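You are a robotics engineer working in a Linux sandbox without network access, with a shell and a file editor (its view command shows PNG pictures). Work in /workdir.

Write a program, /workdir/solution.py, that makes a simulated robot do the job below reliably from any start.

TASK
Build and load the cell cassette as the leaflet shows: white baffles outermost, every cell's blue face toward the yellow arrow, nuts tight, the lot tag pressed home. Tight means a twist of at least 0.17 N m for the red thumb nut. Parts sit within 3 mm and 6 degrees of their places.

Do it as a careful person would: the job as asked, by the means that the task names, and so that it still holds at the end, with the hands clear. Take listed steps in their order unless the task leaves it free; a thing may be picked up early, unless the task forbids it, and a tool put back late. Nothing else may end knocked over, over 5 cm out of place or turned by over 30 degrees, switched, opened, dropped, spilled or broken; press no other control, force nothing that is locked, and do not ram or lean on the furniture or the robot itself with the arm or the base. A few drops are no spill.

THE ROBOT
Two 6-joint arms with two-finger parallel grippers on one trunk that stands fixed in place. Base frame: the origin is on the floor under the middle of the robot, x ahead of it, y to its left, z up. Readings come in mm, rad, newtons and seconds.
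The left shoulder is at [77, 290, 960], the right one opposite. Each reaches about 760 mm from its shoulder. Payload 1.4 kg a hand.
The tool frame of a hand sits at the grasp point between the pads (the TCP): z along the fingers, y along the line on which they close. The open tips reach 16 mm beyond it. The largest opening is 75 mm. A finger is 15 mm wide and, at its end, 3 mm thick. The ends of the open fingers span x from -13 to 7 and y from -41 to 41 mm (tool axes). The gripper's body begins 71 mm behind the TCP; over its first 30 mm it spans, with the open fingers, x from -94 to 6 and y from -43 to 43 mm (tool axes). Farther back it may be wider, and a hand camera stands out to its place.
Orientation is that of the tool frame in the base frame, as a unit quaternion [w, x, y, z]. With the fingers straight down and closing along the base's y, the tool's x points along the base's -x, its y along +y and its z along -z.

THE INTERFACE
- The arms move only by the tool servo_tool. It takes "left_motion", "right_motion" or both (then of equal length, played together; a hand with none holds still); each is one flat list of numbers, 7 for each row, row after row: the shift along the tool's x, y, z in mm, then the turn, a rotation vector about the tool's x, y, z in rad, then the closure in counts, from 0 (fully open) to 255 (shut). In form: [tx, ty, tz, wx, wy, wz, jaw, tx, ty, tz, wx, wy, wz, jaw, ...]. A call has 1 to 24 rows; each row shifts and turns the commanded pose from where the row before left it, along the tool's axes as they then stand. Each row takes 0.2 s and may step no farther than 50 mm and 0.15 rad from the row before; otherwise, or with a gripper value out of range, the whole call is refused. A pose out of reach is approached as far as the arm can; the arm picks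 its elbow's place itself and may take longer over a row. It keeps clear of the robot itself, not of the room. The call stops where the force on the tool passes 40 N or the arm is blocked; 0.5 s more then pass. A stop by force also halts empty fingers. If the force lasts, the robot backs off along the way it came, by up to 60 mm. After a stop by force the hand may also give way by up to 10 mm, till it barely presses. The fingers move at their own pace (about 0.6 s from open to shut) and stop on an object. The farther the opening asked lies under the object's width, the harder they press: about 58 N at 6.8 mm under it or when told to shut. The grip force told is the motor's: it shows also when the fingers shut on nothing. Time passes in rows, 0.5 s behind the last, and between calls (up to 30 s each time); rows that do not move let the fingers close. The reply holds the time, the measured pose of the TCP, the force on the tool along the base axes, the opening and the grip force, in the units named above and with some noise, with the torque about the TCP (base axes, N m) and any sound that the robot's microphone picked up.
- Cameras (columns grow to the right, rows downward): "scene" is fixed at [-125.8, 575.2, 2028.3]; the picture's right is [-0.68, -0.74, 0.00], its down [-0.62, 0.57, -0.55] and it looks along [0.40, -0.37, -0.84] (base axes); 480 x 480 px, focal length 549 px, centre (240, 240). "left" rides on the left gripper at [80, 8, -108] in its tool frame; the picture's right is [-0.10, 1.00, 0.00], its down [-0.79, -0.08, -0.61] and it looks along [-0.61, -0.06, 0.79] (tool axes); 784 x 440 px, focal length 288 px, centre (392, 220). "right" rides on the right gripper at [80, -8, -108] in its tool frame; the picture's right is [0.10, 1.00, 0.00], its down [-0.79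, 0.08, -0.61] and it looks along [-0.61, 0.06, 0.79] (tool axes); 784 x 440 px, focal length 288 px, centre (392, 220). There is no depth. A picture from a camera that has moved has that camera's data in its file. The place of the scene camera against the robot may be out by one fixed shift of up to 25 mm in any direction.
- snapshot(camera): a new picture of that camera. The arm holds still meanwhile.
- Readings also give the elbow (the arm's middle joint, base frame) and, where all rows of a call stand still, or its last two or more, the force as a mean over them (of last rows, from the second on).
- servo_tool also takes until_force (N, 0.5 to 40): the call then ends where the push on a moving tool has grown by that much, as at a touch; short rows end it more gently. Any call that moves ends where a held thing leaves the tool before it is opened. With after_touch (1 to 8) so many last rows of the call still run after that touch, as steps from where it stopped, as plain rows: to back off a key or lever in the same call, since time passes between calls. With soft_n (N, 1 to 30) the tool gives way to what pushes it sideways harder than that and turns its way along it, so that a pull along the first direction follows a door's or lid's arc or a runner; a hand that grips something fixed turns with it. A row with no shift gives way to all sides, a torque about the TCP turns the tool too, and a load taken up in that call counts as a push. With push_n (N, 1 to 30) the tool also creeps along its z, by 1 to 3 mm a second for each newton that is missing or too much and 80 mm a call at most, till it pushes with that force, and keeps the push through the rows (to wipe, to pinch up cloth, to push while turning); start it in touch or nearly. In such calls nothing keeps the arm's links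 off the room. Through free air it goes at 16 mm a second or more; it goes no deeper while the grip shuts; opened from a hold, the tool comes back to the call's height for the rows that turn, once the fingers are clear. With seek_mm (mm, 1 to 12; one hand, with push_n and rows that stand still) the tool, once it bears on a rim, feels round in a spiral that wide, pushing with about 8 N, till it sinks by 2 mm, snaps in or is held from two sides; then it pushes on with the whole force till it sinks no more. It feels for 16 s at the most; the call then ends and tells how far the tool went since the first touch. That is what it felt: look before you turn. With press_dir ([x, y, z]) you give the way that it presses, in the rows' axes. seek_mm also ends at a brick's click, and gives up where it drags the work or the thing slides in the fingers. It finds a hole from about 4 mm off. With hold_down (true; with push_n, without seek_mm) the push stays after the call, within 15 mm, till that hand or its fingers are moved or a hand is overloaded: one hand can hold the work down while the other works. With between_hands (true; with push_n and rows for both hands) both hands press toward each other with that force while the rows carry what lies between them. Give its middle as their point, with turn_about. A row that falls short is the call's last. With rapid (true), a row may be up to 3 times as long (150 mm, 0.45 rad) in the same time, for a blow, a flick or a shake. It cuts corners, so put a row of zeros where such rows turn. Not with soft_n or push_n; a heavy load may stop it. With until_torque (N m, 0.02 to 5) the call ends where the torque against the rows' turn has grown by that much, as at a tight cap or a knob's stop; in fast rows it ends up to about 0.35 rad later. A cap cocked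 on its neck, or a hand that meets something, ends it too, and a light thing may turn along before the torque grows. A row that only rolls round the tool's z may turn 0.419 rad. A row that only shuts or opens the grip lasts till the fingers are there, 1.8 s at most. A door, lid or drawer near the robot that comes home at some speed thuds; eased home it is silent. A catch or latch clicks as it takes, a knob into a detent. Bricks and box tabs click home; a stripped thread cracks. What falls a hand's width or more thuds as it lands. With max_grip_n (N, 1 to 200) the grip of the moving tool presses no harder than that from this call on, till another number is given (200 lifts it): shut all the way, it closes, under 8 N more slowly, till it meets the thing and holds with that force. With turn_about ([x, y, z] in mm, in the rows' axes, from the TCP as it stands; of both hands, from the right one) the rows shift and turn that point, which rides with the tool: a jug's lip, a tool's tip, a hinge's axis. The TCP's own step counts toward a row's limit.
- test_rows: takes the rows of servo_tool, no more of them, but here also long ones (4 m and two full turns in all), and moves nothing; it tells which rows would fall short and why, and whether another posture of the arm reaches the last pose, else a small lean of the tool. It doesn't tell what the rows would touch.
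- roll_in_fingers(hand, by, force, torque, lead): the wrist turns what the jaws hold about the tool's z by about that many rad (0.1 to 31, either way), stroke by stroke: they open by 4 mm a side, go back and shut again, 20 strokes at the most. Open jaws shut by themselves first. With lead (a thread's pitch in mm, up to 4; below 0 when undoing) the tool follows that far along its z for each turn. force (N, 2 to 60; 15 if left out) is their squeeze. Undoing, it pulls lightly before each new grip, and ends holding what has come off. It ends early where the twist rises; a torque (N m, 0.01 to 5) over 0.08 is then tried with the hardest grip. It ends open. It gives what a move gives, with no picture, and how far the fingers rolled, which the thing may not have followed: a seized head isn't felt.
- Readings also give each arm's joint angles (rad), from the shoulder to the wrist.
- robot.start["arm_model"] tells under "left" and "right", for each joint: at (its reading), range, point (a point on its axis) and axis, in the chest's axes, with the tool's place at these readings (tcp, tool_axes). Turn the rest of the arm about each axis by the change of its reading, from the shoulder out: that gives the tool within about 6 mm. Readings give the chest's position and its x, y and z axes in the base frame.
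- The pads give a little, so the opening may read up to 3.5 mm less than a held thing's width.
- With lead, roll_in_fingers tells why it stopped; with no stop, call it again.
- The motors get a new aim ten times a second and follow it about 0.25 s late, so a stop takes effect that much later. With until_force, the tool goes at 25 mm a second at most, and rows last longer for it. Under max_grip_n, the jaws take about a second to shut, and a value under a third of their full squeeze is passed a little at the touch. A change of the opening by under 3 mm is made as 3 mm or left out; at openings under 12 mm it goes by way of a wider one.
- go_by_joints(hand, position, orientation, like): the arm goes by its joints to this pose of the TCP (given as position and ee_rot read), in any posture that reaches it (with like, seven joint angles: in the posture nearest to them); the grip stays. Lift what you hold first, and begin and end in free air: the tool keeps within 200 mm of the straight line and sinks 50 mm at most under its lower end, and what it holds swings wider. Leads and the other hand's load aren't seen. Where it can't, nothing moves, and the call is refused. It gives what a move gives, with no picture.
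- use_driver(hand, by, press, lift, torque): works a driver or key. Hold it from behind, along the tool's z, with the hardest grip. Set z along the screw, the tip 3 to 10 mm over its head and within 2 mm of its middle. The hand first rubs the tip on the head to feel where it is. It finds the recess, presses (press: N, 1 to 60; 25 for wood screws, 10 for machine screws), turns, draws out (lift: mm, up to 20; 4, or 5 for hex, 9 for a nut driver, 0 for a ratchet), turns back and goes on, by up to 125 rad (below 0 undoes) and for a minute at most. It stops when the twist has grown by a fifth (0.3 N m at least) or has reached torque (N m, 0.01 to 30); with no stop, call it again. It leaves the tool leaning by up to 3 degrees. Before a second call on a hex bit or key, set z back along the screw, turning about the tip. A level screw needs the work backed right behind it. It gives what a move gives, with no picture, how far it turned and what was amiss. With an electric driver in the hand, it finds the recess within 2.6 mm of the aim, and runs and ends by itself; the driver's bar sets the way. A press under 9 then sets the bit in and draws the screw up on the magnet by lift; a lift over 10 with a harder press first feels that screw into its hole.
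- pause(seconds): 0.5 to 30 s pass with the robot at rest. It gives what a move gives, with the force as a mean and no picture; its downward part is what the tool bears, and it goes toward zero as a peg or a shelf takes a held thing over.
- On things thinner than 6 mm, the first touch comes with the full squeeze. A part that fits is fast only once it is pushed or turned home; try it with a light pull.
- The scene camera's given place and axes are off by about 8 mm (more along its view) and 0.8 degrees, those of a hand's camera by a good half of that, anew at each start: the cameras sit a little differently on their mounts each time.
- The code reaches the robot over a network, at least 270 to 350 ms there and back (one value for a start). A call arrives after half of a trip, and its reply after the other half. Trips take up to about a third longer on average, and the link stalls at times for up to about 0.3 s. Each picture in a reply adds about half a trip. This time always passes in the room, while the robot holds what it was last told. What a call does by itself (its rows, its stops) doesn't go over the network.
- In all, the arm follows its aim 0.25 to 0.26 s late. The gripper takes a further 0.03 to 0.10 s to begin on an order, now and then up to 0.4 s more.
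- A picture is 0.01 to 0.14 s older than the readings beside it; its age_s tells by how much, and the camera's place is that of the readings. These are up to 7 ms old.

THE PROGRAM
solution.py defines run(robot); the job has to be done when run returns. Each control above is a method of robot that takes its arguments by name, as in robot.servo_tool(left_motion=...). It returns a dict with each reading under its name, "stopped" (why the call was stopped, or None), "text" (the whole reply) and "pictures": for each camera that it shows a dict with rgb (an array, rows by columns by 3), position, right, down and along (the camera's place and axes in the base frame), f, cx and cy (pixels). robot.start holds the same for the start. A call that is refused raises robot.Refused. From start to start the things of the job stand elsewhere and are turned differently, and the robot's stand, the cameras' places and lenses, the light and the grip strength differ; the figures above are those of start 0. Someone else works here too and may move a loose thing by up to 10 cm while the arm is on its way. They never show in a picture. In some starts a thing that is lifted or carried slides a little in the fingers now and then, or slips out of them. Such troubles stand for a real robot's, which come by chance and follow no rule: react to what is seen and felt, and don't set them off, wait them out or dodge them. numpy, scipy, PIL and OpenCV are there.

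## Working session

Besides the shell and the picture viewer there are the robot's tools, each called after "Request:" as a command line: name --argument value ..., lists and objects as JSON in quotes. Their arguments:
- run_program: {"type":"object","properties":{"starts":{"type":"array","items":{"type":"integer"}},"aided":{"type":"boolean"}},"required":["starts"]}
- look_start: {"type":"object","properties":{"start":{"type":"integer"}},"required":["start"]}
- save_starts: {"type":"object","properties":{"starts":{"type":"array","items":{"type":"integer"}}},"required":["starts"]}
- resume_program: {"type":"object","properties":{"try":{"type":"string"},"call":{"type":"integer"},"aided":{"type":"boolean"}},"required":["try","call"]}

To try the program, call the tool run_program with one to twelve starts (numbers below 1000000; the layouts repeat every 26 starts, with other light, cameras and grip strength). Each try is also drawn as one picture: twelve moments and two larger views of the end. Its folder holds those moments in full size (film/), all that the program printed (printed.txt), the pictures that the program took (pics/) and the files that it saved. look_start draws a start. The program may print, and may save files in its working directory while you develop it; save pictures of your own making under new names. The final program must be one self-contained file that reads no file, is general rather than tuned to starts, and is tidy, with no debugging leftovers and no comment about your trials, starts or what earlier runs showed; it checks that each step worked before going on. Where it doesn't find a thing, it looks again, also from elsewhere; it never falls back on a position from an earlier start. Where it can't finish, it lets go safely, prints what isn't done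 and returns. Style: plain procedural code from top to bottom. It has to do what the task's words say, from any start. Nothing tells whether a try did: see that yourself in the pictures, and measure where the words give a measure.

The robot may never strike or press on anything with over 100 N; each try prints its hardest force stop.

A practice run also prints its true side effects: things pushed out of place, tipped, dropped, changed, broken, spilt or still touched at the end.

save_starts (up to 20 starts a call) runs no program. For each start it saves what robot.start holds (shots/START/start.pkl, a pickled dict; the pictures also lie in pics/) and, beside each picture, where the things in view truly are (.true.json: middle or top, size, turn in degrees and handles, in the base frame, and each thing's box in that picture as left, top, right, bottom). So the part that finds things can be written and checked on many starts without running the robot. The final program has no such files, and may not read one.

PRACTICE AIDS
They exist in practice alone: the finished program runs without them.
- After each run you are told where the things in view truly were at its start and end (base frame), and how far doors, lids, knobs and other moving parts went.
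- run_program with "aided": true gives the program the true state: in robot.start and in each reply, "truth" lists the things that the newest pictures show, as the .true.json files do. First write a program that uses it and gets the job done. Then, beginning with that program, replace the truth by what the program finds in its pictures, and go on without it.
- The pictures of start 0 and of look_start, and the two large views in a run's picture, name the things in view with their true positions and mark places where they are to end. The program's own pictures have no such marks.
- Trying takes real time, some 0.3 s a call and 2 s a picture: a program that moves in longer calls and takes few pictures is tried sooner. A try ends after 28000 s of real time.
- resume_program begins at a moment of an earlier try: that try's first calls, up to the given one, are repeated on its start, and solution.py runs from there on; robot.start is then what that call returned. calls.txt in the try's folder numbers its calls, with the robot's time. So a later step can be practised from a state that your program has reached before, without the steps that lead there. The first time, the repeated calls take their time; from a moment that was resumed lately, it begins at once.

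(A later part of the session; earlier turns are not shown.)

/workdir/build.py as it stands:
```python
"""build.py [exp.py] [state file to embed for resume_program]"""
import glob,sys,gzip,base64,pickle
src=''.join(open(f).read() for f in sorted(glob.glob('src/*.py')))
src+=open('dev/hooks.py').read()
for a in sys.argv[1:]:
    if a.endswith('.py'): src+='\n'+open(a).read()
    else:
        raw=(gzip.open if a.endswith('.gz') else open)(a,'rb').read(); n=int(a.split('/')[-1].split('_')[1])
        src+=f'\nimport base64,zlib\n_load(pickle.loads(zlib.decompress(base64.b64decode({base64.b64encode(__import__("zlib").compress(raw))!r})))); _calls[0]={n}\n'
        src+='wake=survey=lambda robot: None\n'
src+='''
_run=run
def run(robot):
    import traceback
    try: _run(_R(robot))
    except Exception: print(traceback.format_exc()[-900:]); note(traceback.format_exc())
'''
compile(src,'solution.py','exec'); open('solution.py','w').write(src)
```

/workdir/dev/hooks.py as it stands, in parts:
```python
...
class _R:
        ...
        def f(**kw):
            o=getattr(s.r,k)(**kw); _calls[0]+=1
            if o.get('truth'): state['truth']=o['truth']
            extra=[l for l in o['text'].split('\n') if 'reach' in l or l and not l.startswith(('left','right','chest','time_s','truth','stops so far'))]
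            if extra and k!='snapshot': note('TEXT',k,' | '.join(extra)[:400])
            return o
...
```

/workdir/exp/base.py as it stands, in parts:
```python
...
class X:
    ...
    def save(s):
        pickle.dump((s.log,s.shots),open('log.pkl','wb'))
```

```bash
cd /workdir && python build.py && cat dev/hooks.py && cat lg.sh
```

```text
# DEV
import pickle, time, os
_log=open('log.txt','w'); _n=[0]; _calls=[0]
np.set_printoptions(precision=2,suppress=True,linewidth=200)
def note(*a):
    print(_calls[0],state.get('reply',{}).get('time_s'),*[round(float(x),2) if isinstance(x,(float,np.floating)) else x for x in a],file=_log,flush=True)
_EXTRA=('mounted','astray','done','home')
_DICTS=('parent','local','place_in_state','arm_error','joints','seen_from','table_colour','listed_mount','listed_shift','aim','meant','taut','droop','closure','opening','held')
def _dump():
    g=globals(); d={k:dict(g[k]) for k in _DICTS}; d['shape']=list(shape); d['leaflet']=np.float32(leaflet)
    d['state']={k:(v if k!='reply' else {a:b for a,b in v.items() if a not in('pictures','arm_model')}) for k,v in state.items() if k!='view'}
    for k in _EXTRA: d[k]=g[k]
    return d
def _load(d):
    g=globals()
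    if 'left body' not in shape:
        listed_mount.update(d['listed_mount'])
        for h in HANDS: add_hand(h)
    for k in _DICTS: g[k].clear(); g[k].update(d.get(k,{h:np.zeros(3) for h in HANDS}))
    for n in list(shape):
        if n not in d['shape']: del shape[n]
    for n in d['shape']:
        if n not in shape: shape[n]=MODELS[kind(n)]
    leaflet[:]=list(d['leaflet']); state.clear(); state.update(d['state'])
    for k in g.get('_EXTRA',()):
        g[k].clear(); (g[k].extend if isinstance(g[k],list) else g[k].update)(d.get(k,()))
def checkpoint(label):
    note('CHECKPOINT',label); pickle.dump(_dump(),open(f'cp_{_calls[0]:04d}_{label.replace(" ","")}.pkl','wb'))
_mv=make_view
def make_view(hand,pic,width):
    import gzip
    d=_dump(); d['pic']={k:v for k,v in pic.items() if k!='rgb'}; d['args']=(hand,width); d['leaflet']=d['leaflet'][:0]
    if _calls[0] not in _n:
        with gzip.open(f'st_{_calls[0]:04d}_{hand}.gz','wb',1) as f: pickle.dump(d,f)
    _n.append(_calls[0])
    v=_mv(hand,pic,width); v['rgb']=pic['rgb']; v['call']=_calls[0]; return v
def trace(view,label=''):
    im=cv2.resize(view['rgb'],None,fx=2,fy=2,interpolation=cv2.INTER_CUBIC); im=(255*(im/max(1,np.percentile(view['rgb'],99.5))).clip(0,1)**.7).astype(np.uint8)
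    for i,n in enumerate(n for n in shape if n.split()[0] not in HANDS):
        uv=project(view,carry(inverse(world(view['hand']+' eye'))@world(n),visible(view,n)['at']))
        for u,v in uv: cv2.circle(im,(int(((u+.5)*2-.5)*16),int(((v+.5)*2-.5)*16)),14,[(255,0,0),(0,255,0),(255,0,255)][i%3],-1,cv2.LINE_AA,4)
    im=im[::-1,::-1,::-1].copy(); cv2.putText(im,f"{view['call']} {view['hand']} {label}",(8,30),0,1,(0,255,255),2)
    cv2.imwrite(f"ov_{view['call']:04d}.jpg",im,[cv2.IMWRITE_JPEG_QUALITY,85])
class _R:
    def __init__(s,r): s.r=r; s.start=r.start; s.Refused=r.Refused
    def __getattr__(s,k):
        def f(**kw):
            o=getattr(s.r,k)(**kw); _calls[0]+=1
            if o.get('truth'): state['truth']=o['truth']
            extra=[l for l in o['text'].split('\n') if 'reach' in l or l and not l.startswith(('left','right','chest','time_s','truth','stops so far'))]
            if extra and k!='snapshot': note('TEXT',k,' | '.join(extra)[:400])
            return o
        return f
#!/bin/bash
# lg.sh run [from] [to]: log without fit/find lines
awk -v a=${2:-0} -v b=${3:-99999} '$1>=a && $1<=b' runs/$1/log.txt | grep -v -e ' fit ' -e ' find ' | sed -E 's/ +/ /g; s/\[ /[/g; s/np.int64//g' | cut -c1-${W:-150}
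```

Request:
run_program --starts '[6,7,0,4]'

```text
start 6: the program ran to its end; ended at 1341 s after 616 calls; force stops 0; side effects: none; picture: runs/026_start6/film.png
truly, at the start (base frame, mm): cassette base middle [419.0, -31.0, 790.0], turned -109.0 degrees; end plate middle [452.0, 371.0, 781.0], turned -104.0 degrees; side comb middle [408.0, 197.0, 747.0], turned -2.0 degrees; end plate middle [439.0, 318.0, 781.0], turned -104.0 degrees; side comb middle [383.0, 259.0, 747.0], turned 1.0 degrees; baffle plate middle [511.0, -294.0, 780.0], turned -78.0 degrees; half-cut solar cell middle [360.0, -327.0, 780.0], turned -78.0 degrees; half-cut solar cell middle [382.0, -323.0, 780.0], turned -78.0 degrees; half-cut solar cell middle [403.0, -318.0, 780.0], turned -78.0 degrees; half-cut solar cell middle [425.0, -313.0, 780.0], turned -78.0 degrees; half-cut solar cell middle [446.0, -308.0, 780.0], turned -78.0 degrees; half-cut solar cell middle [468.0, -304.0, 780.0], turned -78.0 degrees; half-cut solar cell middle [489.0, -299.0, 780.0], turned -78.0 degrees; baffle plate middle [532.0, -290.0, 780.0], turned -78.0 degrees; locking bar middle [249.0, 29.0, 745.0], turned -85.0 degrees; red thumb nut middle [284.0, -234.0, 747.0], turned 176.0 degrees
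truly, at the end (base frame, mm): cassette base middle [419.0, -31.0, 790.0], turned -109.0 degrees; end plate middle [452.0, 371.0, 781.0], turned -104.0 degrees; side comb middle [408.0, 197.0, 747.0], turned -2.0 degrees; end plate middle [439.0, 318.0, 781.0], turned -104.0 degrees; side comb middle [383.0, 259.0, 747.0], turned 1.0 degrees; baffle plate middle [511.0, -294.0, 780.0], turned -78.0 degrees; half-cut solar cell middle [360.0, -327.0, 780.0], turned -78.0 degrees; half-cut solar cell middle [382.0, -323.0, 780.0], turned -78.0 degrees; half-cut solar cell middle [403.0, -318.0, 780.0], turned -78.0 degrees; half-cut solar cell middle [425.0, -313.0, 780.0], turned -78.0 degrees; half-cut solar cell middle [446.0, -308.0, 780.0], turned -78.0 degrees; half-cut solar cell middle [468.0, -304.0, 780.0], turned -78.0 degrees; half-cut solar cell middle [489.0, -299.0, 780.0], turned -78.0 degrees; baffle plate middle [532.0, -290.0, 780.0], turned -78.0 degrees; locking bar middle [249.0, 29.0, 745.0], turned -85.0 degrees; red thumb nut middle [284.0, -234.0, 747.0], turned 176.0 degrees
Trying again: stopped in row 6 (right hand): the arm was blocked (hand on something outside); the commanded pose is now the measured one
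Trying again: stopped in row 1 (right hand): the arm was blocked (hand on something outside); the commanded pose is now the measured one
Trying again: stopped in row 8 (right hand): the arm was blocked (hand on something outside); the commanded pose is now the measured one
Trying again: stopped in row 8 (right hand): the arm was blocked (hand on something outside); the commanded pose is now the measured one
Trying again: stopped in row 8 (right hand): the arm was blocked (hand on something outside); the commanded pose is now the measured one
Trying again: stopped in row 8 (right hand): the arm was blocked (hand on something outside); the commanded pose is now the measured one
Trying again: stopped in row 8 (right hand): the arm was blocked (hand on something outside); the commanded pose is now the measured one
Giving up: too many attempts
Not done: tag, end plate 1, end plate 2, comb 1, comb 2, baffle 1, baffle 2, cell 1, cell 2, cell 3, cell 4, cell 5, cell 6, cell 7, bar, nut 1, nut 2

start 7: the program ran to its end; ended at 2512 s after 1124 calls; force stops 0; side effects: cs baffle1 is still touched; picture: runs/026_start7/film.png
truly, at the start (base frame, mm): cassette base middle [439.0, 101.0, 790.0], turned -84.0 degrees; end plate middle [529.0, 486.0, 781.0], turned -85.0 degrees; side comb middle [495.0, 307.0, 747.0], turned 0.0 degrees; end plate middle [534.0, 432.0, 781.0], turned -85.0 degrees; side comb middle [454.0, 350.0, 747.0], turned 1.0 degrees; baffle plate middle [567.0, -202.0, 780.0], turned -96.0 degrees; half-cut solar cell middle [414.0, -185.0, 780.0], turned -96.0 degrees; half-cut solar cell middle [435.0, -187.0, 780.0], turned -96.0 degrees; half-cut solar cell middle [457.0, -190.0, 780.0], turned -96.0 degrees; half-cut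 solar cell middle [479.0, -192.0, 780.0], turned -96.0 degrees; half-cut solar cell middle [501.0, -195.0, 780.0], turned -96.0 degrees; half-cut solar cell middle [523.0, -197.0, 780.0], turned -96.0 degrees; half-cut solar cell middle [545.0, -200.0, 780.0], turned -96.0 degrees; baffle plate middle [588.0, -204.0, 780.0], turned -96.0 degrees; locking bar middle [289.0, 99.0, 745.0], turned -94.0 degrees; red thumb nut middle [301.0, -208.0, 747.0], turned -78.0 degrees
truly, at the end (base frame, mm): cassette base middle [439.0, 100.0, 790.0], turned -84.0 degrees; end plate middle [453.0, -27.0, 783.0], turned -83.0 degrees; side comb middle [374.0, 79.0, 801.0], turned -83.0 degrees; end plate middle [427.0, 201.0, 783.0], turned -84.0 degrees; side comb middle [506.0, 95.0, 801.0], turned 96.0 degrees; baffle plate middle [432.0, 175.0, 782.0], turned -173.0 degrees; half-cut solar cell middle [414.0, -185.0, 780.0], turned -96.0 degrees; half-cut solar cell middle [435.0, -187.0, 780.0], turned -96.0 degrees; half-cut solar cell middle [457.0, -190.0, 780.0], turned -96.0 degrees; half-cut solar cell middle [479.0, -192.0, 780.0], turned -96.0 degrees; half-cut solar cell middle [501.0, -195.0, 780.0], turned -96.0 degrees; half-cut solar cell middle [523.0, -197.0, 780.0], turned -96.0 degrees; half-cut solar cell middle [545.0, -200.0, 780.0], turned -96.0 degrees; baffle plate middle [-8.0, 177.0, 1292.0], turned 135.0 degrees; locking bar middle [289.0, 99.0, 745.0], turned -94.0 degrees; red thumb nut middle [301.0, -208.0, 747.0], turned -78.0 degrees
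Trying again: out of reach
Trying again: out of reach
Trying again: out of reach
Trying again: out of reach
Trying again: out of reach
Trying again: out of reach
Trying again: out of reach
Giving up: too many attempts
raceback (most recent call last):
  File "solution.py", line 2189, in run
    try: _run(_R(robot))
         ~~~~^^^^^^^^^^^
  File "solution.py", line 2125, in run
    put_away(robot, hand)
    ~~~~~~~~^^^^^^^^^^^^^
  File "solution.py", line 2019, in put_away
    travel(robot, hand, shift(z=45) @ world(holder) @ pose @ inverse(local[name]))
    ~~~~~~^^^^^^^^^^^^^^^^^^^^^^^^^^^^^^^^^^^^^^^^^^^^^^^^^^^^^^^^^^^^^^^^^^^^^^^^
  File "solution.py", line 1146, in travel
    follow(robot, hand, route(hand, joints_for(hand, pose)))
    ~~~~~~^^^^^^^^^^^^^^^^^^^^^^^^^^^^^^^^^^^^^^^^^^^^^^^^^^
  File "solution.py", line 1012, in follow
    send(robot, hand, [led(hand, q) for q in np.transpose(rows)])
    ~~~~^^^^^^^^^^^^^^^^^^^^^^^^^^^^^^^^^^^^^^^^^^^^^^^^^^^^^^^^^
  File "solution.py", line 985, in send
    raise LookupError(state["reply"]["stopped"] or "out of reach")
LookupError: out of reach

start 0: the program ran to its end; ended at 6697 s after 2773 calls; force stops 1, the hardest at 40 N; side effects: cs baffle0 is still touched; picture: runs/026_start0/film.png
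truly, at the start (base frame, mm): cassette base middle [483.0, 70.0, 790.0], turned -96.0 degrees; end plate middle [465.0, 427.0, 781.0], turned -92.0 degrees; side comb middle [423.0, 285.0, 747.0], turned 8.0 degrees; end plate middle [463.0, 373.0, 781.0], turned -92.0 degrees; side comb middle [532.0, 502.0, 747.0], turned -168.0 degrees; baffle plate middle [587.0, -232.0, 780.0], turned -89.0 degrees; half-cut solar cell middle [433.0, -236.0, 780.0], turned -89.0 degrees; half-cut solar cell middle [455.0, -235.0, 780.0], turned -89.0 degrees; half-cut solar cell middle [477.0, -235.0, 780.0], turned -89.0 degrees; half-cut solar cell middle [499.0, -234.0, 780.0], turned -89.0 degrees; half-cut solar cell middle [521.0, -234.0, 780.0], turned -89.0 degrees; half-cut solar cell middle [543.0, -233.0, 780.0], turned -89.0 degrees; half-cut solar cell middle [565.0, -233.0, 780.0], turned -89.0 degrees; baffle plate middle [609.0, -232.0, 780.0], turned -89.0 degrees; locking bar middle [285.0, -7.0, 745.0], turned -87.0 degrees; red thumb nut middle [323.0, -318.0, 747.0], turned -87.0 degrees
truly, at the end (base frame, mm): cassette base middle [485.0, 69.0, 790.0], turned -96.0 degrees; end plate middle [494.0, 170.0, 783.0], turned -96.0 degrees; side comb middle [416.0, 64.0, 801.0], turned -96.0 degrees; end plate middle [471.0, -58.0, 783.0], turned -96.0 degrees; side comb middle [549.0, 49.0, 801.0], turned 84.0 degrees; baffle plate middle [24.0, 328.0, 1681.0], turned -179.0 degrees; half-cut solar cell middle [395.0, -228.0, 780.0], turned -93.0 degrees; half-cut solar cell middle [417.0, -229.0, 780.0], turned -93.0 degrees; half-cut solar cell middle [439.0, -230.0, 780.0], turned -93.0 degrees; half-cut solar cell middle [461.0, -231.0, 780.0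], turned -93.0 degrees; half-cut solar cell middle [483.0, -233.0, 780.0], turned -93.0 degrees; half-cut solar cell middle [505.0, -234.0, 780.0], turned -93.0 degrees; half-cut solar cell middle [527.0, -235.0, 780.0], turned -93.0 degrees; baffle plate middle [572.0, -238.0, 780.0], turned -93.0 degrees; locking bar middle [285.0, -7.0, 745.0], turned -87.0 degrees; red thumb nut middle [323.0, -318.0, 747.0], turned -87.0 degrees
Trying again: stopped in row 5 (left hand): the force on the tool passed its limit at 40 N (the readings are from after the stop); the commanded pose is now the measured one
Trying again: no grip on baffle 1
Trying again: out of reach
Trying again: stopped in row 17 (left hand): the arm was blocked; the commanded pose is now the measured one
Trying again: out of reach
Trying again: out of reach
Trying again: out of reach
Trying again: out of reach
Trying again: out of reach
Trying again: out of reach
Giving up: too many attempts
raceback (most recent call last):
  File "solution.py", line 2189, in run
    try: _run(_R(robot))
         ~~~~^^^^^^^^^^^
  File "solution.py", line 2125, in run
    put_away(robot, hand)
    ~~~~~~~~^^^^^^^^^^^^^
  File "solution.py", line 2019, in put_away
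    travel(robot, hand, shift(z=45) @ world(holder) @ pose @ inverse(local[name]))
    ~~~~~~^^^^^^^^^^^^^^^^^^^^^^^^^^^^^^^^^^^^^^^^^^^^^^^^^^^^^^^^^^^^^^^^^^^^^^^^
  File "solution.py", line 1146, in travel
    follow(robot, hand, route(hand, joints_for(hand, pose)))
    ~~~~~~^^^^^^^^^^^^^^^^^^^^^^^^^^^^^^^^^^^^^^^^^^^^^^^^^^
  File "solution.py", line 1012, in follow
    send(robot, hand, [led(hand, q) for q in np.transpose(rows)])
    ~~~~^^^^^^^^^^^^^^^^^^^^^^^^^^^^^^^^^^^^^^^^^^^^^^^^^^^^^^^^^
  File "solution.py", line 985, in send
    raise LookupError(state["reply"]["stopped"] or "out of reach")
LookupError: out of reach

start 4: the program ran to its end; ended at 4032 s after 1722 calls; force stops 0; side effects: none; picture: runs/026_start4/film.png
truly, at the start (base frame, mm): cassette base middle [492.0, 126.0, 790.0], turned -93.0 degrees; end plate middle [512.0, 484.0, 781.0], turned -88.0 degrees; side comb middle [530.0, 313.0, 747.0], turned 0.0 degrees; end plate middle [514.0, 430.0, 781.0], turned -88.0 degrees; side comb middle [576.0, 363.0, 747.0], turned 2.0 degrees; baffle plate middle [608.0, -185.0, 780.0], turned -109.0 degrees; half-cut solar cell middle [462.0, -136.0, 780.0], turned -109.0 degrees; half-cut solar cell middle [483.0, -143.0, 780.0], turned -109.0 degrees; half-cut solar cell middle [504.0, -150.0, 780.0], turned -109.0 degrees; half-cut solar cell middle [525.0, -157.0, 780.0], turned -109.0 degrees; half-cut solar cell middle [545.0, -164.0, 780.0], turned -109.0 degrees; half-cut solar cell middle [566.0, -171.0, 780.0], turned -109.0 degrees; half-cut solar cell middle [587.0, -178.0, 780.0], turned -109.0 degrees; baffle plate middle [629.0, -192.0, 780.0], turned -109.0 degrees; locking bar middle [365.0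, 133.0, 745.0], turned -91.0 degrees; red thumb nut middle [339.0, -173.0, 747.0], turned -101.0 degrees
truly, at the end (base frame, mm): cassette base middle [423.0, 96.0, 790.0], turned -86.0 degrees; end plate middle [432.0, -31.0, 783.0], turned -86.0 degrees; side comb middle [357.0, 80.0, 801.0], turned -86.0 degrees; end plate middle [416.0, 197.0, 783.0], turned -86.0 degrees; side comb middle [491.0, 89.0, 801.0], turned 94.0 degrees; baffle plate middle [431.0, -5.0, 782.0], turned -176.0 degrees; half-cut solar cell middle [462.0, -136.0, 780.0], turned -109.0 degrees; half-cut solar cell middle [482.0, -143.0, 780.0], turned -109.0 degrees; half-cut solar cell middle [503.0, -150.0, 780.0], turned -109.0 degrees; half-cut solar cell middle [524.0, -157.0, 780.0], turned -109.0 degrees; half-cut solar cell middle [545.0, -164.0, 780.0], turned -109.0 degrees; half-cut solar cell middle [566.0, -171.0, 780.0], turned -109.0 degrees; half-cut solar cell middle [587.0, -178.0, 780.0], turned -109.0 degrees; baffle plate middle [419.0, 171.0, 782.0], turned -176.0 degrees; locking bar middle [456.0, 346.0, 745.0], turned 4.0 degrees; red thumb nut middle [339.0, -173.0, 747.0], turned -101.0 degrees
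Trying again: rack is not where it was
Trying again: rack is not where it was
Trying again: rack is not where it was
Giving up: too many attempts
Not done: baffle 2, cell 1, cell 2, cell 3, cell 4, cell 5, cell 6, cell 7, bar, nut 1, nut 2
```

```bash
cd /workdir && grep -e CHECKPOINT -e TROUBLE -e TRANSFER -e STOPOVER -e DRAGGED -e "IN SEAT" runs/026_start7/log.txt | sed -E 's/ +/ /g' | cut -c1-170; echo; grep -e CHECKPOINT -e TROUBLE -e TRANSFER -e STOPOVER -e DRAGGED -e "IN SEAT" runs/026_start6/log.txt | sed -E 's/ +/ /g' | cut -c1-170
```

```text
18 49.3 CHECKPOINT survey
20 62.2 STOPOVER tag left [ 282.69 -117.63]
43 108.5 CHECKPOINT tag
47 122.7 TRANSFER tag left [-141.3 -55.3 17.2] [-0.17 -0.67 -0.72]
253 535.5 CHECKPOINT tag
257 549.5 TRANSFER tag left [-141.3 -55.3 17.2] [-0.13 -0.68 -0.72]
292 626.0 IN SEAT tag [ 0.14 -0.38 4.36] True
292 626.0 CHECKPOINT tag
317 671.6 IN SEAT tag [ 0.02 0.09 -0.07] True
317 671.6 CHECKPOINT tag
317 671.6 TRANSFER end plate 2 left [-114. 0. 10.] [ 0.17 0.02 -0.99]
361 756.7 IN SEAT end plate 2 [ 0.22 -1.91 1.26] True
361 756.7 CHECKPOINT end plate 1
361 756.7 CHECKPOINT end plate 1
361 756.7 TRANSFER end plate 1 left [114. 0. 10.] [ 0.34 0.03 -0.94]
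397 823.4 IN SEAT end plate 1 [-0.45 -1.8 1.75] True
397 823.4 CHECKPOINT end plate 1
397 823.4 CHECKPOINT end plate 1
397 823.4 TRANSFER comb 1 left [ 0. -66.5 54. ] [ 0. -0. -1.]
427 880.3 IN SEAT comb 1 [ 0.73 -0.87 -0.14 0.73 -0.88 0.63] True
427 880.3 CHECKPOINT comb 1
427 880.3 CHECKPOINT comb 1
427 880.3 TRANSFER comb 2 left [ 0. 66.5 54. ] [ 0. 0.01 -1. ]
457 937.4 IN SEAT comb 2 [-0.57 0.19 -0.18 -0.57 -0.05 0.22] True
457 937.4 CHECKPOINT comb 2
457 937.4 CHECKPOINT comb 2
457 937.4 TRANSFER baffle 1 right [88. 0. 10.] [ 0.04 0.34 -0.94]
499 1023.6 IN SEAT baffle 1 [ 0.12 0.29 -5.08 -0.23 0.29 -5.03] True
499 1023.6 CHECKPOINT baffle 1
499 1023.6 TRANSFER baffle 1 left [-88. 0. 10.] [ 0.34 0.03 -0.94]
559 1149.3 IN SEAT baffle 1 [ 0.53 0.62 0.59 -0.59 0.62 0.38] True
559 1149.3 CHECKPOINT baffle 1
559 1149.3 CHECKPOINT baffle 1
559 1149.3 TRANSFER baffle 2 right [88. 0. 10.] [ 0.06 0.49 -0.87]
615 1260.2 IN SEAT baffle 2 [-0.23 0.67 -3.58 -1.35 0.67 -4.37] True
615 1260.2 CHECKPOINT baffle 2
615 1260.2 TRANSFER baffle 2 left [88. 0. 10.] [ 0.33 0.03 -0.94]
1117 2495.5 TROUBLE out of reach
1117 2495.5 CHECKPOINT baffle 2
1117 2495.5 TRANSFER baffle 2 left [88. 0. 10.] [0.3 0.2 0.93]
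1118 2498.1 TROUBLE out of reach
1118 2498.1 CHECKPOINT baffle 2
1118 2498.1 TRANSFER baffle 2 left [88. 0. 10.] [ 0.4 -0.11 0.91]
1119 2500.4 TROUBLE out of reach
1119 2500.4 CHECKPOINT baffle 2
1119 2500.4 TRANSFER baffle 2 left [88. 0. 10.] [ 0.39 -0.31 0.87]
1120 2502.2 TROUBLE out of reach
1120 2502.2 CHECKPOINT baffle 2
1120 2502.2 TRANSFER baffle 2 left [88. 0. 10.] [ 0.35 -0.42 0.84]
1121 2505.1 TROUBLE out of reach
1121 2505.1 CHECKPOINT baffle 2
1121 2505.1 TRANSFER baffle 2 left [88. 0. 10.] [ 0.11 -0.78 0.62]
1122 2507.2 TROUBLE out of reach
1122 2507.2 CHECKPOINT baffle 2
1122 2507.2 TRANSFER baffle 2 left [88. 0. 10.] [-0.06 -0.87 0.49]
1123 2509.1 TROUBLE out of reach
1123 2509.1 CHECKPOINT baffle 2

19 55.7 CHECKPOINT survey
21 68.1 STOPOVER tag left [325.38 117.26]
46 124.0 CHECKPOINT tag
49 132.8 TRANSFER tag right [-141.3 -55.3 17.2] [ 0.26 0.68 -0.68]
181 417.0 TROUBLE stopped in row 6 (right hand): the arm was blocked (hand on something outside); the commanded pose is now the measured one
182 420.2 CHECKPOINT tag
182 420.2 TRANSFER tag right [-141.3 -55.3 17.2] [ 0.63 -0.21 -0.75]
250 563.3 TROUBLE stopped in row 1 (right hand): the arm was blocked (hand on something outside); the commanded pose is now the measured one
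251 566.5 CHECKPOINT tag
251 566.5 TRANSFER tag right [-141.3 -55.3 17.2] [ 0.63 -0.21 -0.74]
311 694.7 TROUBLE stopped in row 8 (right hand): the arm was blocked (hand on something outside); the commanded pose is now the measured one
312 697.9 CHECKPOINT tag
312 697.9 TRANSFER tag right [-141.3 -55.3 17.2] [ 0.61 -0.24 -0.75]
395 871.0 TROUBLE stopped in row 8 (right hand): the arm was blocked (hand on something outside); the commanded pose is now the measured one
396 874.2 CHECKPOINT tag
396 874.2 TRANSFER tag right [-141.3 -55.3 17.2] [ 0.61 -0.21 -0.76]
464 1014.8 TROUBLE stopped in row 8 (right hand): the arm was blocked (hand on something outside); the commanded pose is now the measured one
465 1018.0 CHECKPOINT tag
465 1018.0 TRANSFER tag right [-141.3 -55.3 17.2] [ 0.61 -0.21 -0.76]
526 1149.0 TROUBLE stopped in row 8 (right hand): the arm was blocked (hand on something outside); the commanded pose is now the measured one
527 1152.2 CHECKPOINT tag
527 1152.2 TRANSFER tag right [-141.3 -55.3 17.2] [ 0.61 -0.22 -0.77]
602 1306.9 TROUBLE stopped in row 8 (right hand): the arm was blocked (hand on something outside); the commanded pose is now the measured one
603 1310.1 CHECKPOINT tag
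```

```bash
cd /workdir && for r in 0 4; do grep -e TROUBLE -e TRANSFER -e STOPOVER -e DRAGGED -e "IN SEAT" runs/026_start$r/log.txt | sed -E 's/ +/ /g' | cut -c1-150; echo; done
```

```text
20 77.5 STOPOVER tag left [350.94 105.84]
45 130.8 TRANSFER tag left [-141.3 -55.3 17.2] [ 0.38 -0.58 -0.72]
82 201.1 IN SEAT tag [ 0.42 -0.37 5.1 ] True
94 228.7 TROUBLE stopped in row 5 (left hand): the force on the tool passed its limit at 40 N (the readings are from after the stop); the commanded po
120 272.0 IN SEAT tag [-0.02 -0.06 -0.4 ] True
120 272.0 TRANSFER end plate 1 left [-114. 0. 10.] [ 0.17 -0. -0.98]
163 356.0 IN SEAT end plate 1 [ 0.29 -0.58 1.35] True
163 356.0 TRANSFER end plate 2 left [114. 0. 10.] [ 0.5 -0.02 -0.87]
208 440.2 IN SEAT end plate 2 [ 0.06 -0.88 0.99] True
208 440.2 TRANSFER comb 2 left [ 0. -66.5 54. ] [ 0. 0.01 -1. ]
242 505.8 IN SEAT comb 2 [-0.93 0.48 -0.08 -0.93 -0.16 -0.06] True
242 505.8 TRANSFER comb 1 left [ 0. 66.5 54. ] [ 0.49 0.09 -0.87]
277 575.1 IN SEAT comb 1 [ 0.47 -0.74 -0.87 0.47 -0.78 -0.54] True
277 575.1 TRANSFER baffle 1 right [88. 0. 10.] [-0.01 0.62 -0.79]
288 609.0 TROUBLE no grip on baffle 1
310 659.0 DRAGGED rack [ 5.45 1.95 -0.09 -0.03 -0.01 0.54] [ 0.29 -2.24 -4.01 0.1 0.84 -0.35]
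310 659.0 TRANSFER baffle 1 right [88. 0. 10.] [ 0.01 0.17 -0.99]
358 762.4 IN SEAT baffle 1 [-0.53 0.27 -3.44 -0.61 0.27 -3.43] True
358 762.4 TRANSFER baffle 1 left [-88. 0. 10.] [ 0.34 -0.03 -0.94]
883 2024.3 TROUBLE out of reach
883 2024.3 TRANSFER baffle 1 left [-88. 0. 10.] [ 0.83 -0.21 0.51]
1249 2882.9 TROUBLE stopped in row 17 (left hand): the arm was blocked; the commanded pose is now the measured one
1249 2882.9 TRANSFER baffle 1 left [-88. 0. 10.] [ 0.9 -0.16 0.4 ]
1763 4176.2 TROUBLE out of reach
1763 4176.2 TRANSFER baffle 1 left [-88. 0. 10.] [ 0.52 -0.12 0.85]
2277 5480.9 TROUBLE out of reach
2277 5480.9 TRANSFER baffle 1 left [-88. 0. 10.] [ 0.45 -0.09 0.89]
2769 6684.4 TROUBLE out of reach
2769 6684.4 TRANSFER baffle 1 left [-88. 0. 10.] [-0.17 0.45 0.87]
2770 6689.3 TROUBLE out of reach
2770 6689.3 TRANSFER baffle 1 left [-88. 0. 10.] [-0.11 0.82 0.57]
2771 6690.6 TROUBLE out of reach
2771 6690.6 TRANSFER baffle 1 left [-88. 0. 10.] [-0.11 0.82 0.57]
2772 6691.9 TROUBLE out of reach

20 73.7 STOPOVER tag left [341.75 -71.56]
47 135.2 TRANSFER tag left [-141.3 -55.3 17.2] [ 0.49 -0.49 -0.72]
86 219.7 IN SEAT tag [ 0.43 -0.11 5.78] True
111 266.9 IN SEAT tag [-0.03 -0.08 -1.14] True
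111 266.9 STOPOVER nut 2 left [356.74 545.64]
135 319.3 TRANSFER end plate 1 left [-114. 0. 10.] [ 0.34 0.01 -0.94]
178 400.6 IN SEAT end plate 1 [-0.62 0.38 0.47] True
178 400.6 TRANSFER end plate 2 left [114. 0. 10.] [ 0.5 0.02 -0.87]
221 482.6 IN SEAT end plate 2 [-0.09 1.71 1.48] True
221 482.6 TRANSFER comb 1 left [ 0. -66.5 54. ] [ 0.18 0. -0.98]
255 548.9 IN SEAT comb 1 [ 0.71 -0.57 0.29 0.71 -0.27 0.03] True
255 548.9 STOPOVER comb 2 left [449.82 334.81]
277 590.6 TRANSFER comb 2 left [ 0. 66.5 54. ] [-0.34 0.06 -0.94]
310 653.6 IN SEAT comb 2 [-0.99 -0.06 -0.44 -0.99 0.35 -0.23] True
310 653.6 TRANSFER baffle 1 right [88. 0. 10.] [ 0.16 0.47 -0.87]
790 1857.5 TROUBLE rack is not where it was
803 1903.5 TRANSFER baffle 1 right [88. 0. 10.] [ 0.29 0.09 -0.95]
962 2245.3 TROUBLE rack is not where it was
971 2279.3 TRANSFER baffle 1 right [88. 0. 10.] [ 0.25 -0.01 -0.97]
1148 2673.4 TROUBLE rack is not where it was
1163 2725.8 TRANSFER baffle 1 right [88. 0. 10.] [ 0.08 -0.04 -1. ]
1306 3024.6 TRANSFER baffle 1 right [88. 0. 10.] [ 0.16 0.48 -0.86]
1627 3819.1 IN SEAT baffle 1 [-0.72 -0.39 -1.98 0.15 -0.39 -1.41] True
1627 3819.1 STOPOVER bar left [458.16 351.3 ]
1675 3919.7 DRAGGED base [-1.62 10.06 -0.01 -0.06 -0. 2.46] [ 1.5 0.72 -1.54 -1.19 0.12 1.02]
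1675 3919.7 TRANSFER baffle 2 right [-88. 0. 10.] [ 0.21 0.68 -0.71]
1720 4020.6 IN SEAT baffle 2 [ 0.22 -0.21 -0.03 -0.57 -0.22 0.07] True
```

```bash
cd /workdir && for r in 6 7 0 4; do ls -l --time-style=full-iso runs/026_start$r/ | awk '{print $7,$9}' | sort | sed -n '2p;$p' ; ls runs/026_start$r/pics | grep -c png; done; ls runs/026_start6 | grep -v -e '^ov' -e '^st_' -e '^cp_'; head -30 runs/026_start6/calls.txt | cut -c1-200; du -sh runs; df -h . | tail -1
```

```text
00:00:00.000000000 calls.txt
16:20:04.009930604 film
151
00:00:00.000000000 calls.txt
16:53:27.441845015 film
263
00:00:00.000000000 calls.txt
19:15:34.973480710 film
640
00:00:00.000000000 calls.txt
17:35:50.125736389 film
404
calls.txt
film
film.png
log.txt
pics
printed.txt
solution.py
1 3.6 s servo_tool
2 5.3 s servo_tool
3 7.3 s servo_tool
4 7.7 s snapshot
5 21.7 s servo_tool
6 22.0 s snapshot
7 27.0 s servo_tool
8 27.3 s snapshot
9 32.4 s servo_tool
10 32.7 s snapshot
11 36.2 s servo_tool
12 40.7 s servo_tool
13 41.1 s snapshot
14 47.6 s servo_tool
15 47.9 s snapshot
16 51.6 s servo_tool
17 52.0 s snapshot
18 55.7 s servo_tool
19 56.0 s snapshot
20 68.1 s servo_tool
21 68.5 s snapshot
22 77.5 s servo_tool
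23 79.7 s servo_tool
24 80.0 s snapshot
25 82.3 s servo_tool
26 84.8 s servo_tool
27 87.2 s servo_tool
28 87.5 s snapshot
29 90.3 s servo_tool
30 91.3 s servo_tool
2.2G	runs
/dev/vda        252G  3.8G   78G   5% /
```

```bash
cd /workdir && cat crop.py; W=170 ./lg.sh 026_start7 457 640 | head -150
```

```text
"""crop.py half-width cx cy run:call ...  -> v/a.png (overlay coordinates, 1568x880)"""
import sys
from PIL import Image
h,cx,cy=map(int,sys.argv[1:4]); fs=sys.argv[4:]; c=min(4,len(fs))
W=Image.new('RGB',(c*400,300*((len(fs)+c-1)//c)))
for i,a in enumerate(fs):
    if ':' in a: r,a=a.split(':')
    W.paste(Image.open(f'runs/{r}/ov_{int(a):04d}.jpg').crop((cx-h,cy-h*3//4,cx+h,cy+h*3//4)).resize((400,300),Image.LANCZOS),((i%c)*400,(i//c)*300))
W.save('v/a.png')
457 937.4 IN SEAT comb 2 [-0.57 0.19 -0.18 -0.57 -0.05 0.22] True
457 937.4 CHECKPOINT comb 2
457 937.4 CHECKPOINT comb 2
457 937.4 TRANSFER baffle 1 right [88. 0. 10.] [0.04 0.34 -0.94]
462 954.8 arrive right [-2.22 2.79 -1.02 -3.86 -2.62 4.83]
463 957.3 arrive right [0.47 1.46 2.06 -4.48 0.22 0.55]
466 962.0 at grasp baffle 1 [-2.69 -0.82 0.71 0.09 -0. -0.02]
467 963.5 shut 2.7
469 965.5 in hand [2.54 -0.06 -1.05 -0.13 -0.35 -0.23]
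469 965.5 tight route right -0.52
473 979.3 arrive right [2.98 1.08 0.85 1.24 4.51 1.27]
474 981.8 arrive right [0.75 -0.45 -0.59 1.18 2.63 1.28]
475 984.3 arrive right [-0.89 -0.27 -1.26 0.48 0.42 -2.81]
476 984.3 hover baffle 1 0 [-0.26 -0.15 59.94 -0.02 -0.15 60. ]
479 988.9 dip baffle 1 [-0.3 -0. 55.2 -0.15 -0. 55.62] [0.9, -0.2, 3.5]
481 994.8 arrive right [0.7 0.68 1.01 1.87 7.24 -0.75]
482 997.2 arrive right [0.64 0.48 0.84 2.51 -1.08 0.91]
483 999.7 arrive right [-0.24 0.36 -0.22 -0.13 -3.02 -2.69]
484 999.7 hover baffle 1 0 [0.02 0.24 60.07 0.4 0.24 59.43]
487 1004.2 dip baffle 1 [-0.55 1.28 47.55 -0.53 1.28 47.37] [1.2, 0.7, -0.8]
494 1016.1 down baffle 1 [-0.95 2.03 -4.14 -1.17 2.03 -4.05] [0.5, 0.3, -0.1]
499 1023.6 IN SEAT baffle 1 [0.12 0.29 -5.08 -0.23 0.29 -5.03] True
499 1023.6 CHECKPOINT baffle 1
499 1023.6 TRANSFER baffle 1 left [-88. 0. 10.] [0.34 0.03 -0.94]
505 1043.7 arrive left [2.41 2.82 0.18 -3.21 6.99 4.18]
506 1046.2 arrive left [0.09 1.16 -0.27 -3. -1.26 2.17]
509 1050.7 at grasp baffle 1 [0.84 -0.01 -0.46 0.18 0.15 -0.11]
510 1052.2 shut 2.5
512 1055.4 in hand [-2.82 -1.39 15.46 -0.32 2.4 0.53]
512 1055.4 tight route left -0.5
515 1065.0 arrive left [7.55 4.08 2.18 -2.19 8.94 2.38]
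516 1067.6 arrive left [1.9 1.22 0.74 -2.56 7.07 0.47]
517 1070.1 arrive left [1.63 0.42 -0.08 -2.74 2.64 -1.54]
518 1070.1 hover baffle 1 0 [-0.75 2.43 61.25 -0.74 2.43 61.03]
519 1074.0 arrive left [1.16 1.36 -0.13 -1.5 3.15 0.55]
520 1076.5 arrive left [0.87 -1.89 2.05 -3.9 4.85 1.11]
521 1078.9 arrive left [-0.14 0.8 -0.51 4.02 3.68 -2.72]
522 1078.9 hover baffle 1 0 [0.28 1.04 60.47 0.48 1.04 60.54]
523 1082.6 arrive left [0.37 -0.29 -0.81 -1.03 -7.04 0.95]
524 1085.1 arrive left [1.2 -0.34 1.08 -1.64 1.25 1.03]
525 1087.6 arrive left [-1.07 0.22 -1.22 0.29 3.48 0.54]
526 1087.6 hover baffle 1 0 [-0.02 -0.07 59.72 0.13 -0.08 59.85]
529 1092.0 dip baffle 1 [0.41 -0.37 49.39 0.54 -0.37 49.32] [-0.2, -0.7, 0.4]
532 1096.2 down baffle 1 [0.86 0.18 44.38 1.07 0.18 44.5 ] [1.0, 0.8, 5.9]
533 1102.8 jiggled baffle 1 [1.62 2.6 44.45 1.49 2.58 46.32]
536 1105.5 down baffle 1 [1.08 3.27 44.17 1.38 3.25 46.18] [-0.4, 0.0, 7.8]
538 1114.3 jiggled baffle 1 [-0.51 -2.42 44.56 -1.08 -2.42 44.71]
541 1117.2 down baffle 1 [-0.3 -1.78 43.54 -0.34 -1.78 44.03] [-1.4, 0.3, 7.6]
543 1127.1 jiggled baffle 1 [0.38 4.26 39.62 0.38 4.24 42.21]
551 1138.2 down baffle 1 [2.76 9.01 -0.49 2.34 8.98 2.38] [1.4, 1.0, 1.1]
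554 1142.0 down baffle 1 [2.99 9.82 -3.36 2.41 9.76 0.62] [1.3, -0.4, 0.4]
559 1149.3 IN SEAT baffle 1 [0.53 0.62 0.59 -0.59 0.62 0.38] True
559 1149.3 CHECKPOINT baffle 1
559 1149.3 CHECKPOINT baffle 1
559 1149.3 TRANSFER baffle 2 right [88. 0. 10.] [0.06 0.49 -0.87]
564 1165.2 arrive right [-1.79 3.63 -2.09 -1.22 -2.27 -0.66]
565 1167.7 arrive right [-0.24 1.52 -1.47 -0.14 2.09 7.77]
568 1172.5 at grasp baffle 2 [-2. 0.12 -1.12 0.43 0.09 -0.13]
569 1174.0 shut 2.5
571 1176.1 in hand [1.28 0.03 1.61 0.11 -1.99 -0.27]
575 1188.0 arrive right [4.44 -0.59 1.1 12.27 7.28 -0.33]
576 1190.4 arrive right [1.19 -1.32 1.21 -1.95 2.56 1.12]
577 1192.9 arrive right [0.69 -0.47 1.17 -0.34 -1.71 -1.59]
578 1192.9 hover baffle 2 0 [-0.45 0.35 62.83 -0.24 0.35 62.39]
581 1197.3 dip baffle 2 [-0.35 0.32 55.77 0.05 0.32 55.89] [0.7, 0.4, 4.9]
583 1202.6 arrive right [-2.15 0.28 -2.44 -0.4 -0.59 2.5 ]
584 1205.2 arrive right [-0.84 0.15 -0.22 2.91 1.56 -0.39]
585 1207.7 arrive right [0.07 -0.62 0.63 0.41 1.54 -1.79]
586 1207.7 hover baffle 2 0 [-0.92 0.22 61.66 -1.07 0.22 61.53]
589 1212.0 dip baffle 2 [-1.39 0.64 55.51 -1.5 0.64 55.82] [1.6, 0.1, 4.1]
591 1217.5 arrive right [1.12 0.15 0.93 -1.03 1.53 1.76]
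592 1220.0 arrive right [1.01 -0.11 -0.16 4.92 -0.2 0.15]
593 1222.6 arrive right [-0.84 0.9 0.67 -6.1 -7. 4.87]
594 1222.6 hover baffle 2 -0.8 [1.54 -1.17 61.91 1.19 -1.18 60.9 ]
595 1226.2 arrive right [-0.03 -0.04 -0.11 4.09 4.94 -0.35]
596 1226.2 hover baffle 2 -0.8 [-0.16 -0.05 60.96 -0.56 -0.05 61.51]
599 1230.7 dip baffle 2 [0.27 -1.17 54.97 0.51 -1.17 54.46] [0.2, -1.2, 3.5]
602 1234.9 down baffle 2 [-0.15 -0.6 54.62 -0.24 -0.6 54.41] [-0.2, 0.3, 8.1]
603 1241.7 jiggled baffle 2 [-0.31 2.66 50.56 0.08 2.65 52. ]
610 1252.1 down baffle 2 [-1.78 2.99 -3.08 -1.35 2.99 -3. ] [0.0, -1.2, 1.4]
615 1260.2 IN SEAT baffle 2 [-0.23 0.67 -3.58 -1.35 0.67 -4.37] True
615 1260.2 CHECKPOINT baffle 2
615 1260.2 TRANSFER baffle 2 left [88. 0. 10.] [0.33 0.03 -0.94]
621 1280.7 arrive left [-0.55 0.39 1.17 -0.03 4.13 3.41]
622 1283.2 arrive left [0.92 0.72 0.08 -4.04 3.68 4.17]
625 1288.1 at grasp baffle 2 [0.94 -0.26 -0.62 -0.06 0.25 -0.2 ]
626 1289.6 shut 2.5
628 1292.6 in hand [-4.19 -1.39 14.63 -0.34 2.48 0.57]
628 1292.6 tight route left -0.73
631 1302.7 arrive left [4.29 1.43 1.32 -4.06 -1.44 -1.02]
632 1305.2 arrive left [2.69 0.84 0.15 -4.39 2.98 -0.97]
633 1307.7 arrive left [-0.95 -0.19 -2.14 0.06 -2.88 -1.86]
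634 1307.7 hover baffle 2 0 [-1.44 1.12 58.91 -1.21 1.11 58.17]
635 1311.8 arrive left [0.4 2.24 1.44 -2.73 0.74 -3.06]
636 1314.3 arrive left [-2.09 0.07 -1.21 -0.02 0.99 0.46]
637 1316.8 arrive left [1.9 -0.34 0.16 1.83 0.91 0.1 ]
638 1316.8 hover baffle 2 0 [-0.73 2.09 62.06 -0.64 2.09 61.72]
639 1320.4 arrive left [-0.22 0.33 2.03 -3.25 2.07 -1.91]
640 1322.8 arrive left [0.09 -0.2 0.08 1.91 -3.54 1.24]
```

```bash
cd /workdir && ls runs/026_start7/ov_04[6-9]* runs/026_start7/ov_05[0-1]* | xargs -n1 basename | tr '\n' ' '; python crop.py 360 784 440 026_start7:461 464 469 471 476 479 487 494 499 504 507 512
```

```text
ov_0460.jpg ov_0464.jpg ov_0469.jpg ov_0472.jpg ov_0476.jpg ov_0479.jpg ov_0484.jpg ov_0487.jpg ov_0494.jpg ov_0499.jpg ov_0503.jpg ov_0507.jpg ov_0512.jpg ov_0514.jpg ov_0518.jpg Traceback (most recent call last):
  File "/workdir/crop.py", line 8, in <module>
    W.paste(Image.open(f'runs/{r}/ov_{int(a):04d}.jpg').crop((cx-h,cy-h*3//4,cx+h,cy+h*3//4)).resize((400,300),Image.LANCZOS),((i%c)*400,(i//c)*300))
            ~~~~~~~~~~^^^^^^^^^^^^^^^^^^^^^^^^^^^^^^^^^
    fp = builtins.open(filename, "rb")
FileNotFoundError: [Errno 2] No such file or directory: 'runs/026_start7/ov_0461.jpg'
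```

```bash
cd /workdir && cat > crop.py <<'E'
"""crop.py half-width cx cy run:call ...  -> v/a.png (overlay coordinates, 1568x880); call a-b = all in the range; nearest call is used"""
import sys,glob,os
from PIL import Image
h,cx,cy=map(int,sys.argv[1:4]); fs=[]
for a in sys.argv[4:]:
    if ':' in a: r,a=a.split(':')
    have=sorted(int(f[-8:-4]) for f in glob.glob(f'runs/{r}/ov_*.jpg'))
    if '-' in a: lo,hi=map(int,a.split('-')); fs+=[(r,k) for k in have if lo<=k<=hi]
    else: fs.append((r,min(have,key=lambda k:abs(k-int(a)))))
c=min(int(os.environ.get('C',4)),len(fs)); w=int(os.environ.get('S',1600//max(c,2))); hh=min(h*3//4,440); t=w*hh//h
W=Image.new('RGB',(c*w,t*((len(fs)+c-1)//c)))
from PIL import ImageDraw
for i,(r,a) in enumerate(fs):
    im=Image.open(f'runs/{r}/ov_{a:04d}.jpg').crop((cx-h,cy-hh,cx+h,cy+hh)).resize((w,t),Image.LANCZOS); ImageDraw.Draw(im).text((4,2),str(a),fill=(255,255,0))
    W.paste(im,((i%c)*w,(i//c)*t))
W.save('v/a.png'); print([a for r,a in fs])
E
C=3 python crop.py 500 784 440 026_start7:464 469 472 476 487 494 499 507 512
```

```text
[464, 469, 472, 476, 487, 494, 499, 507, 512]
```

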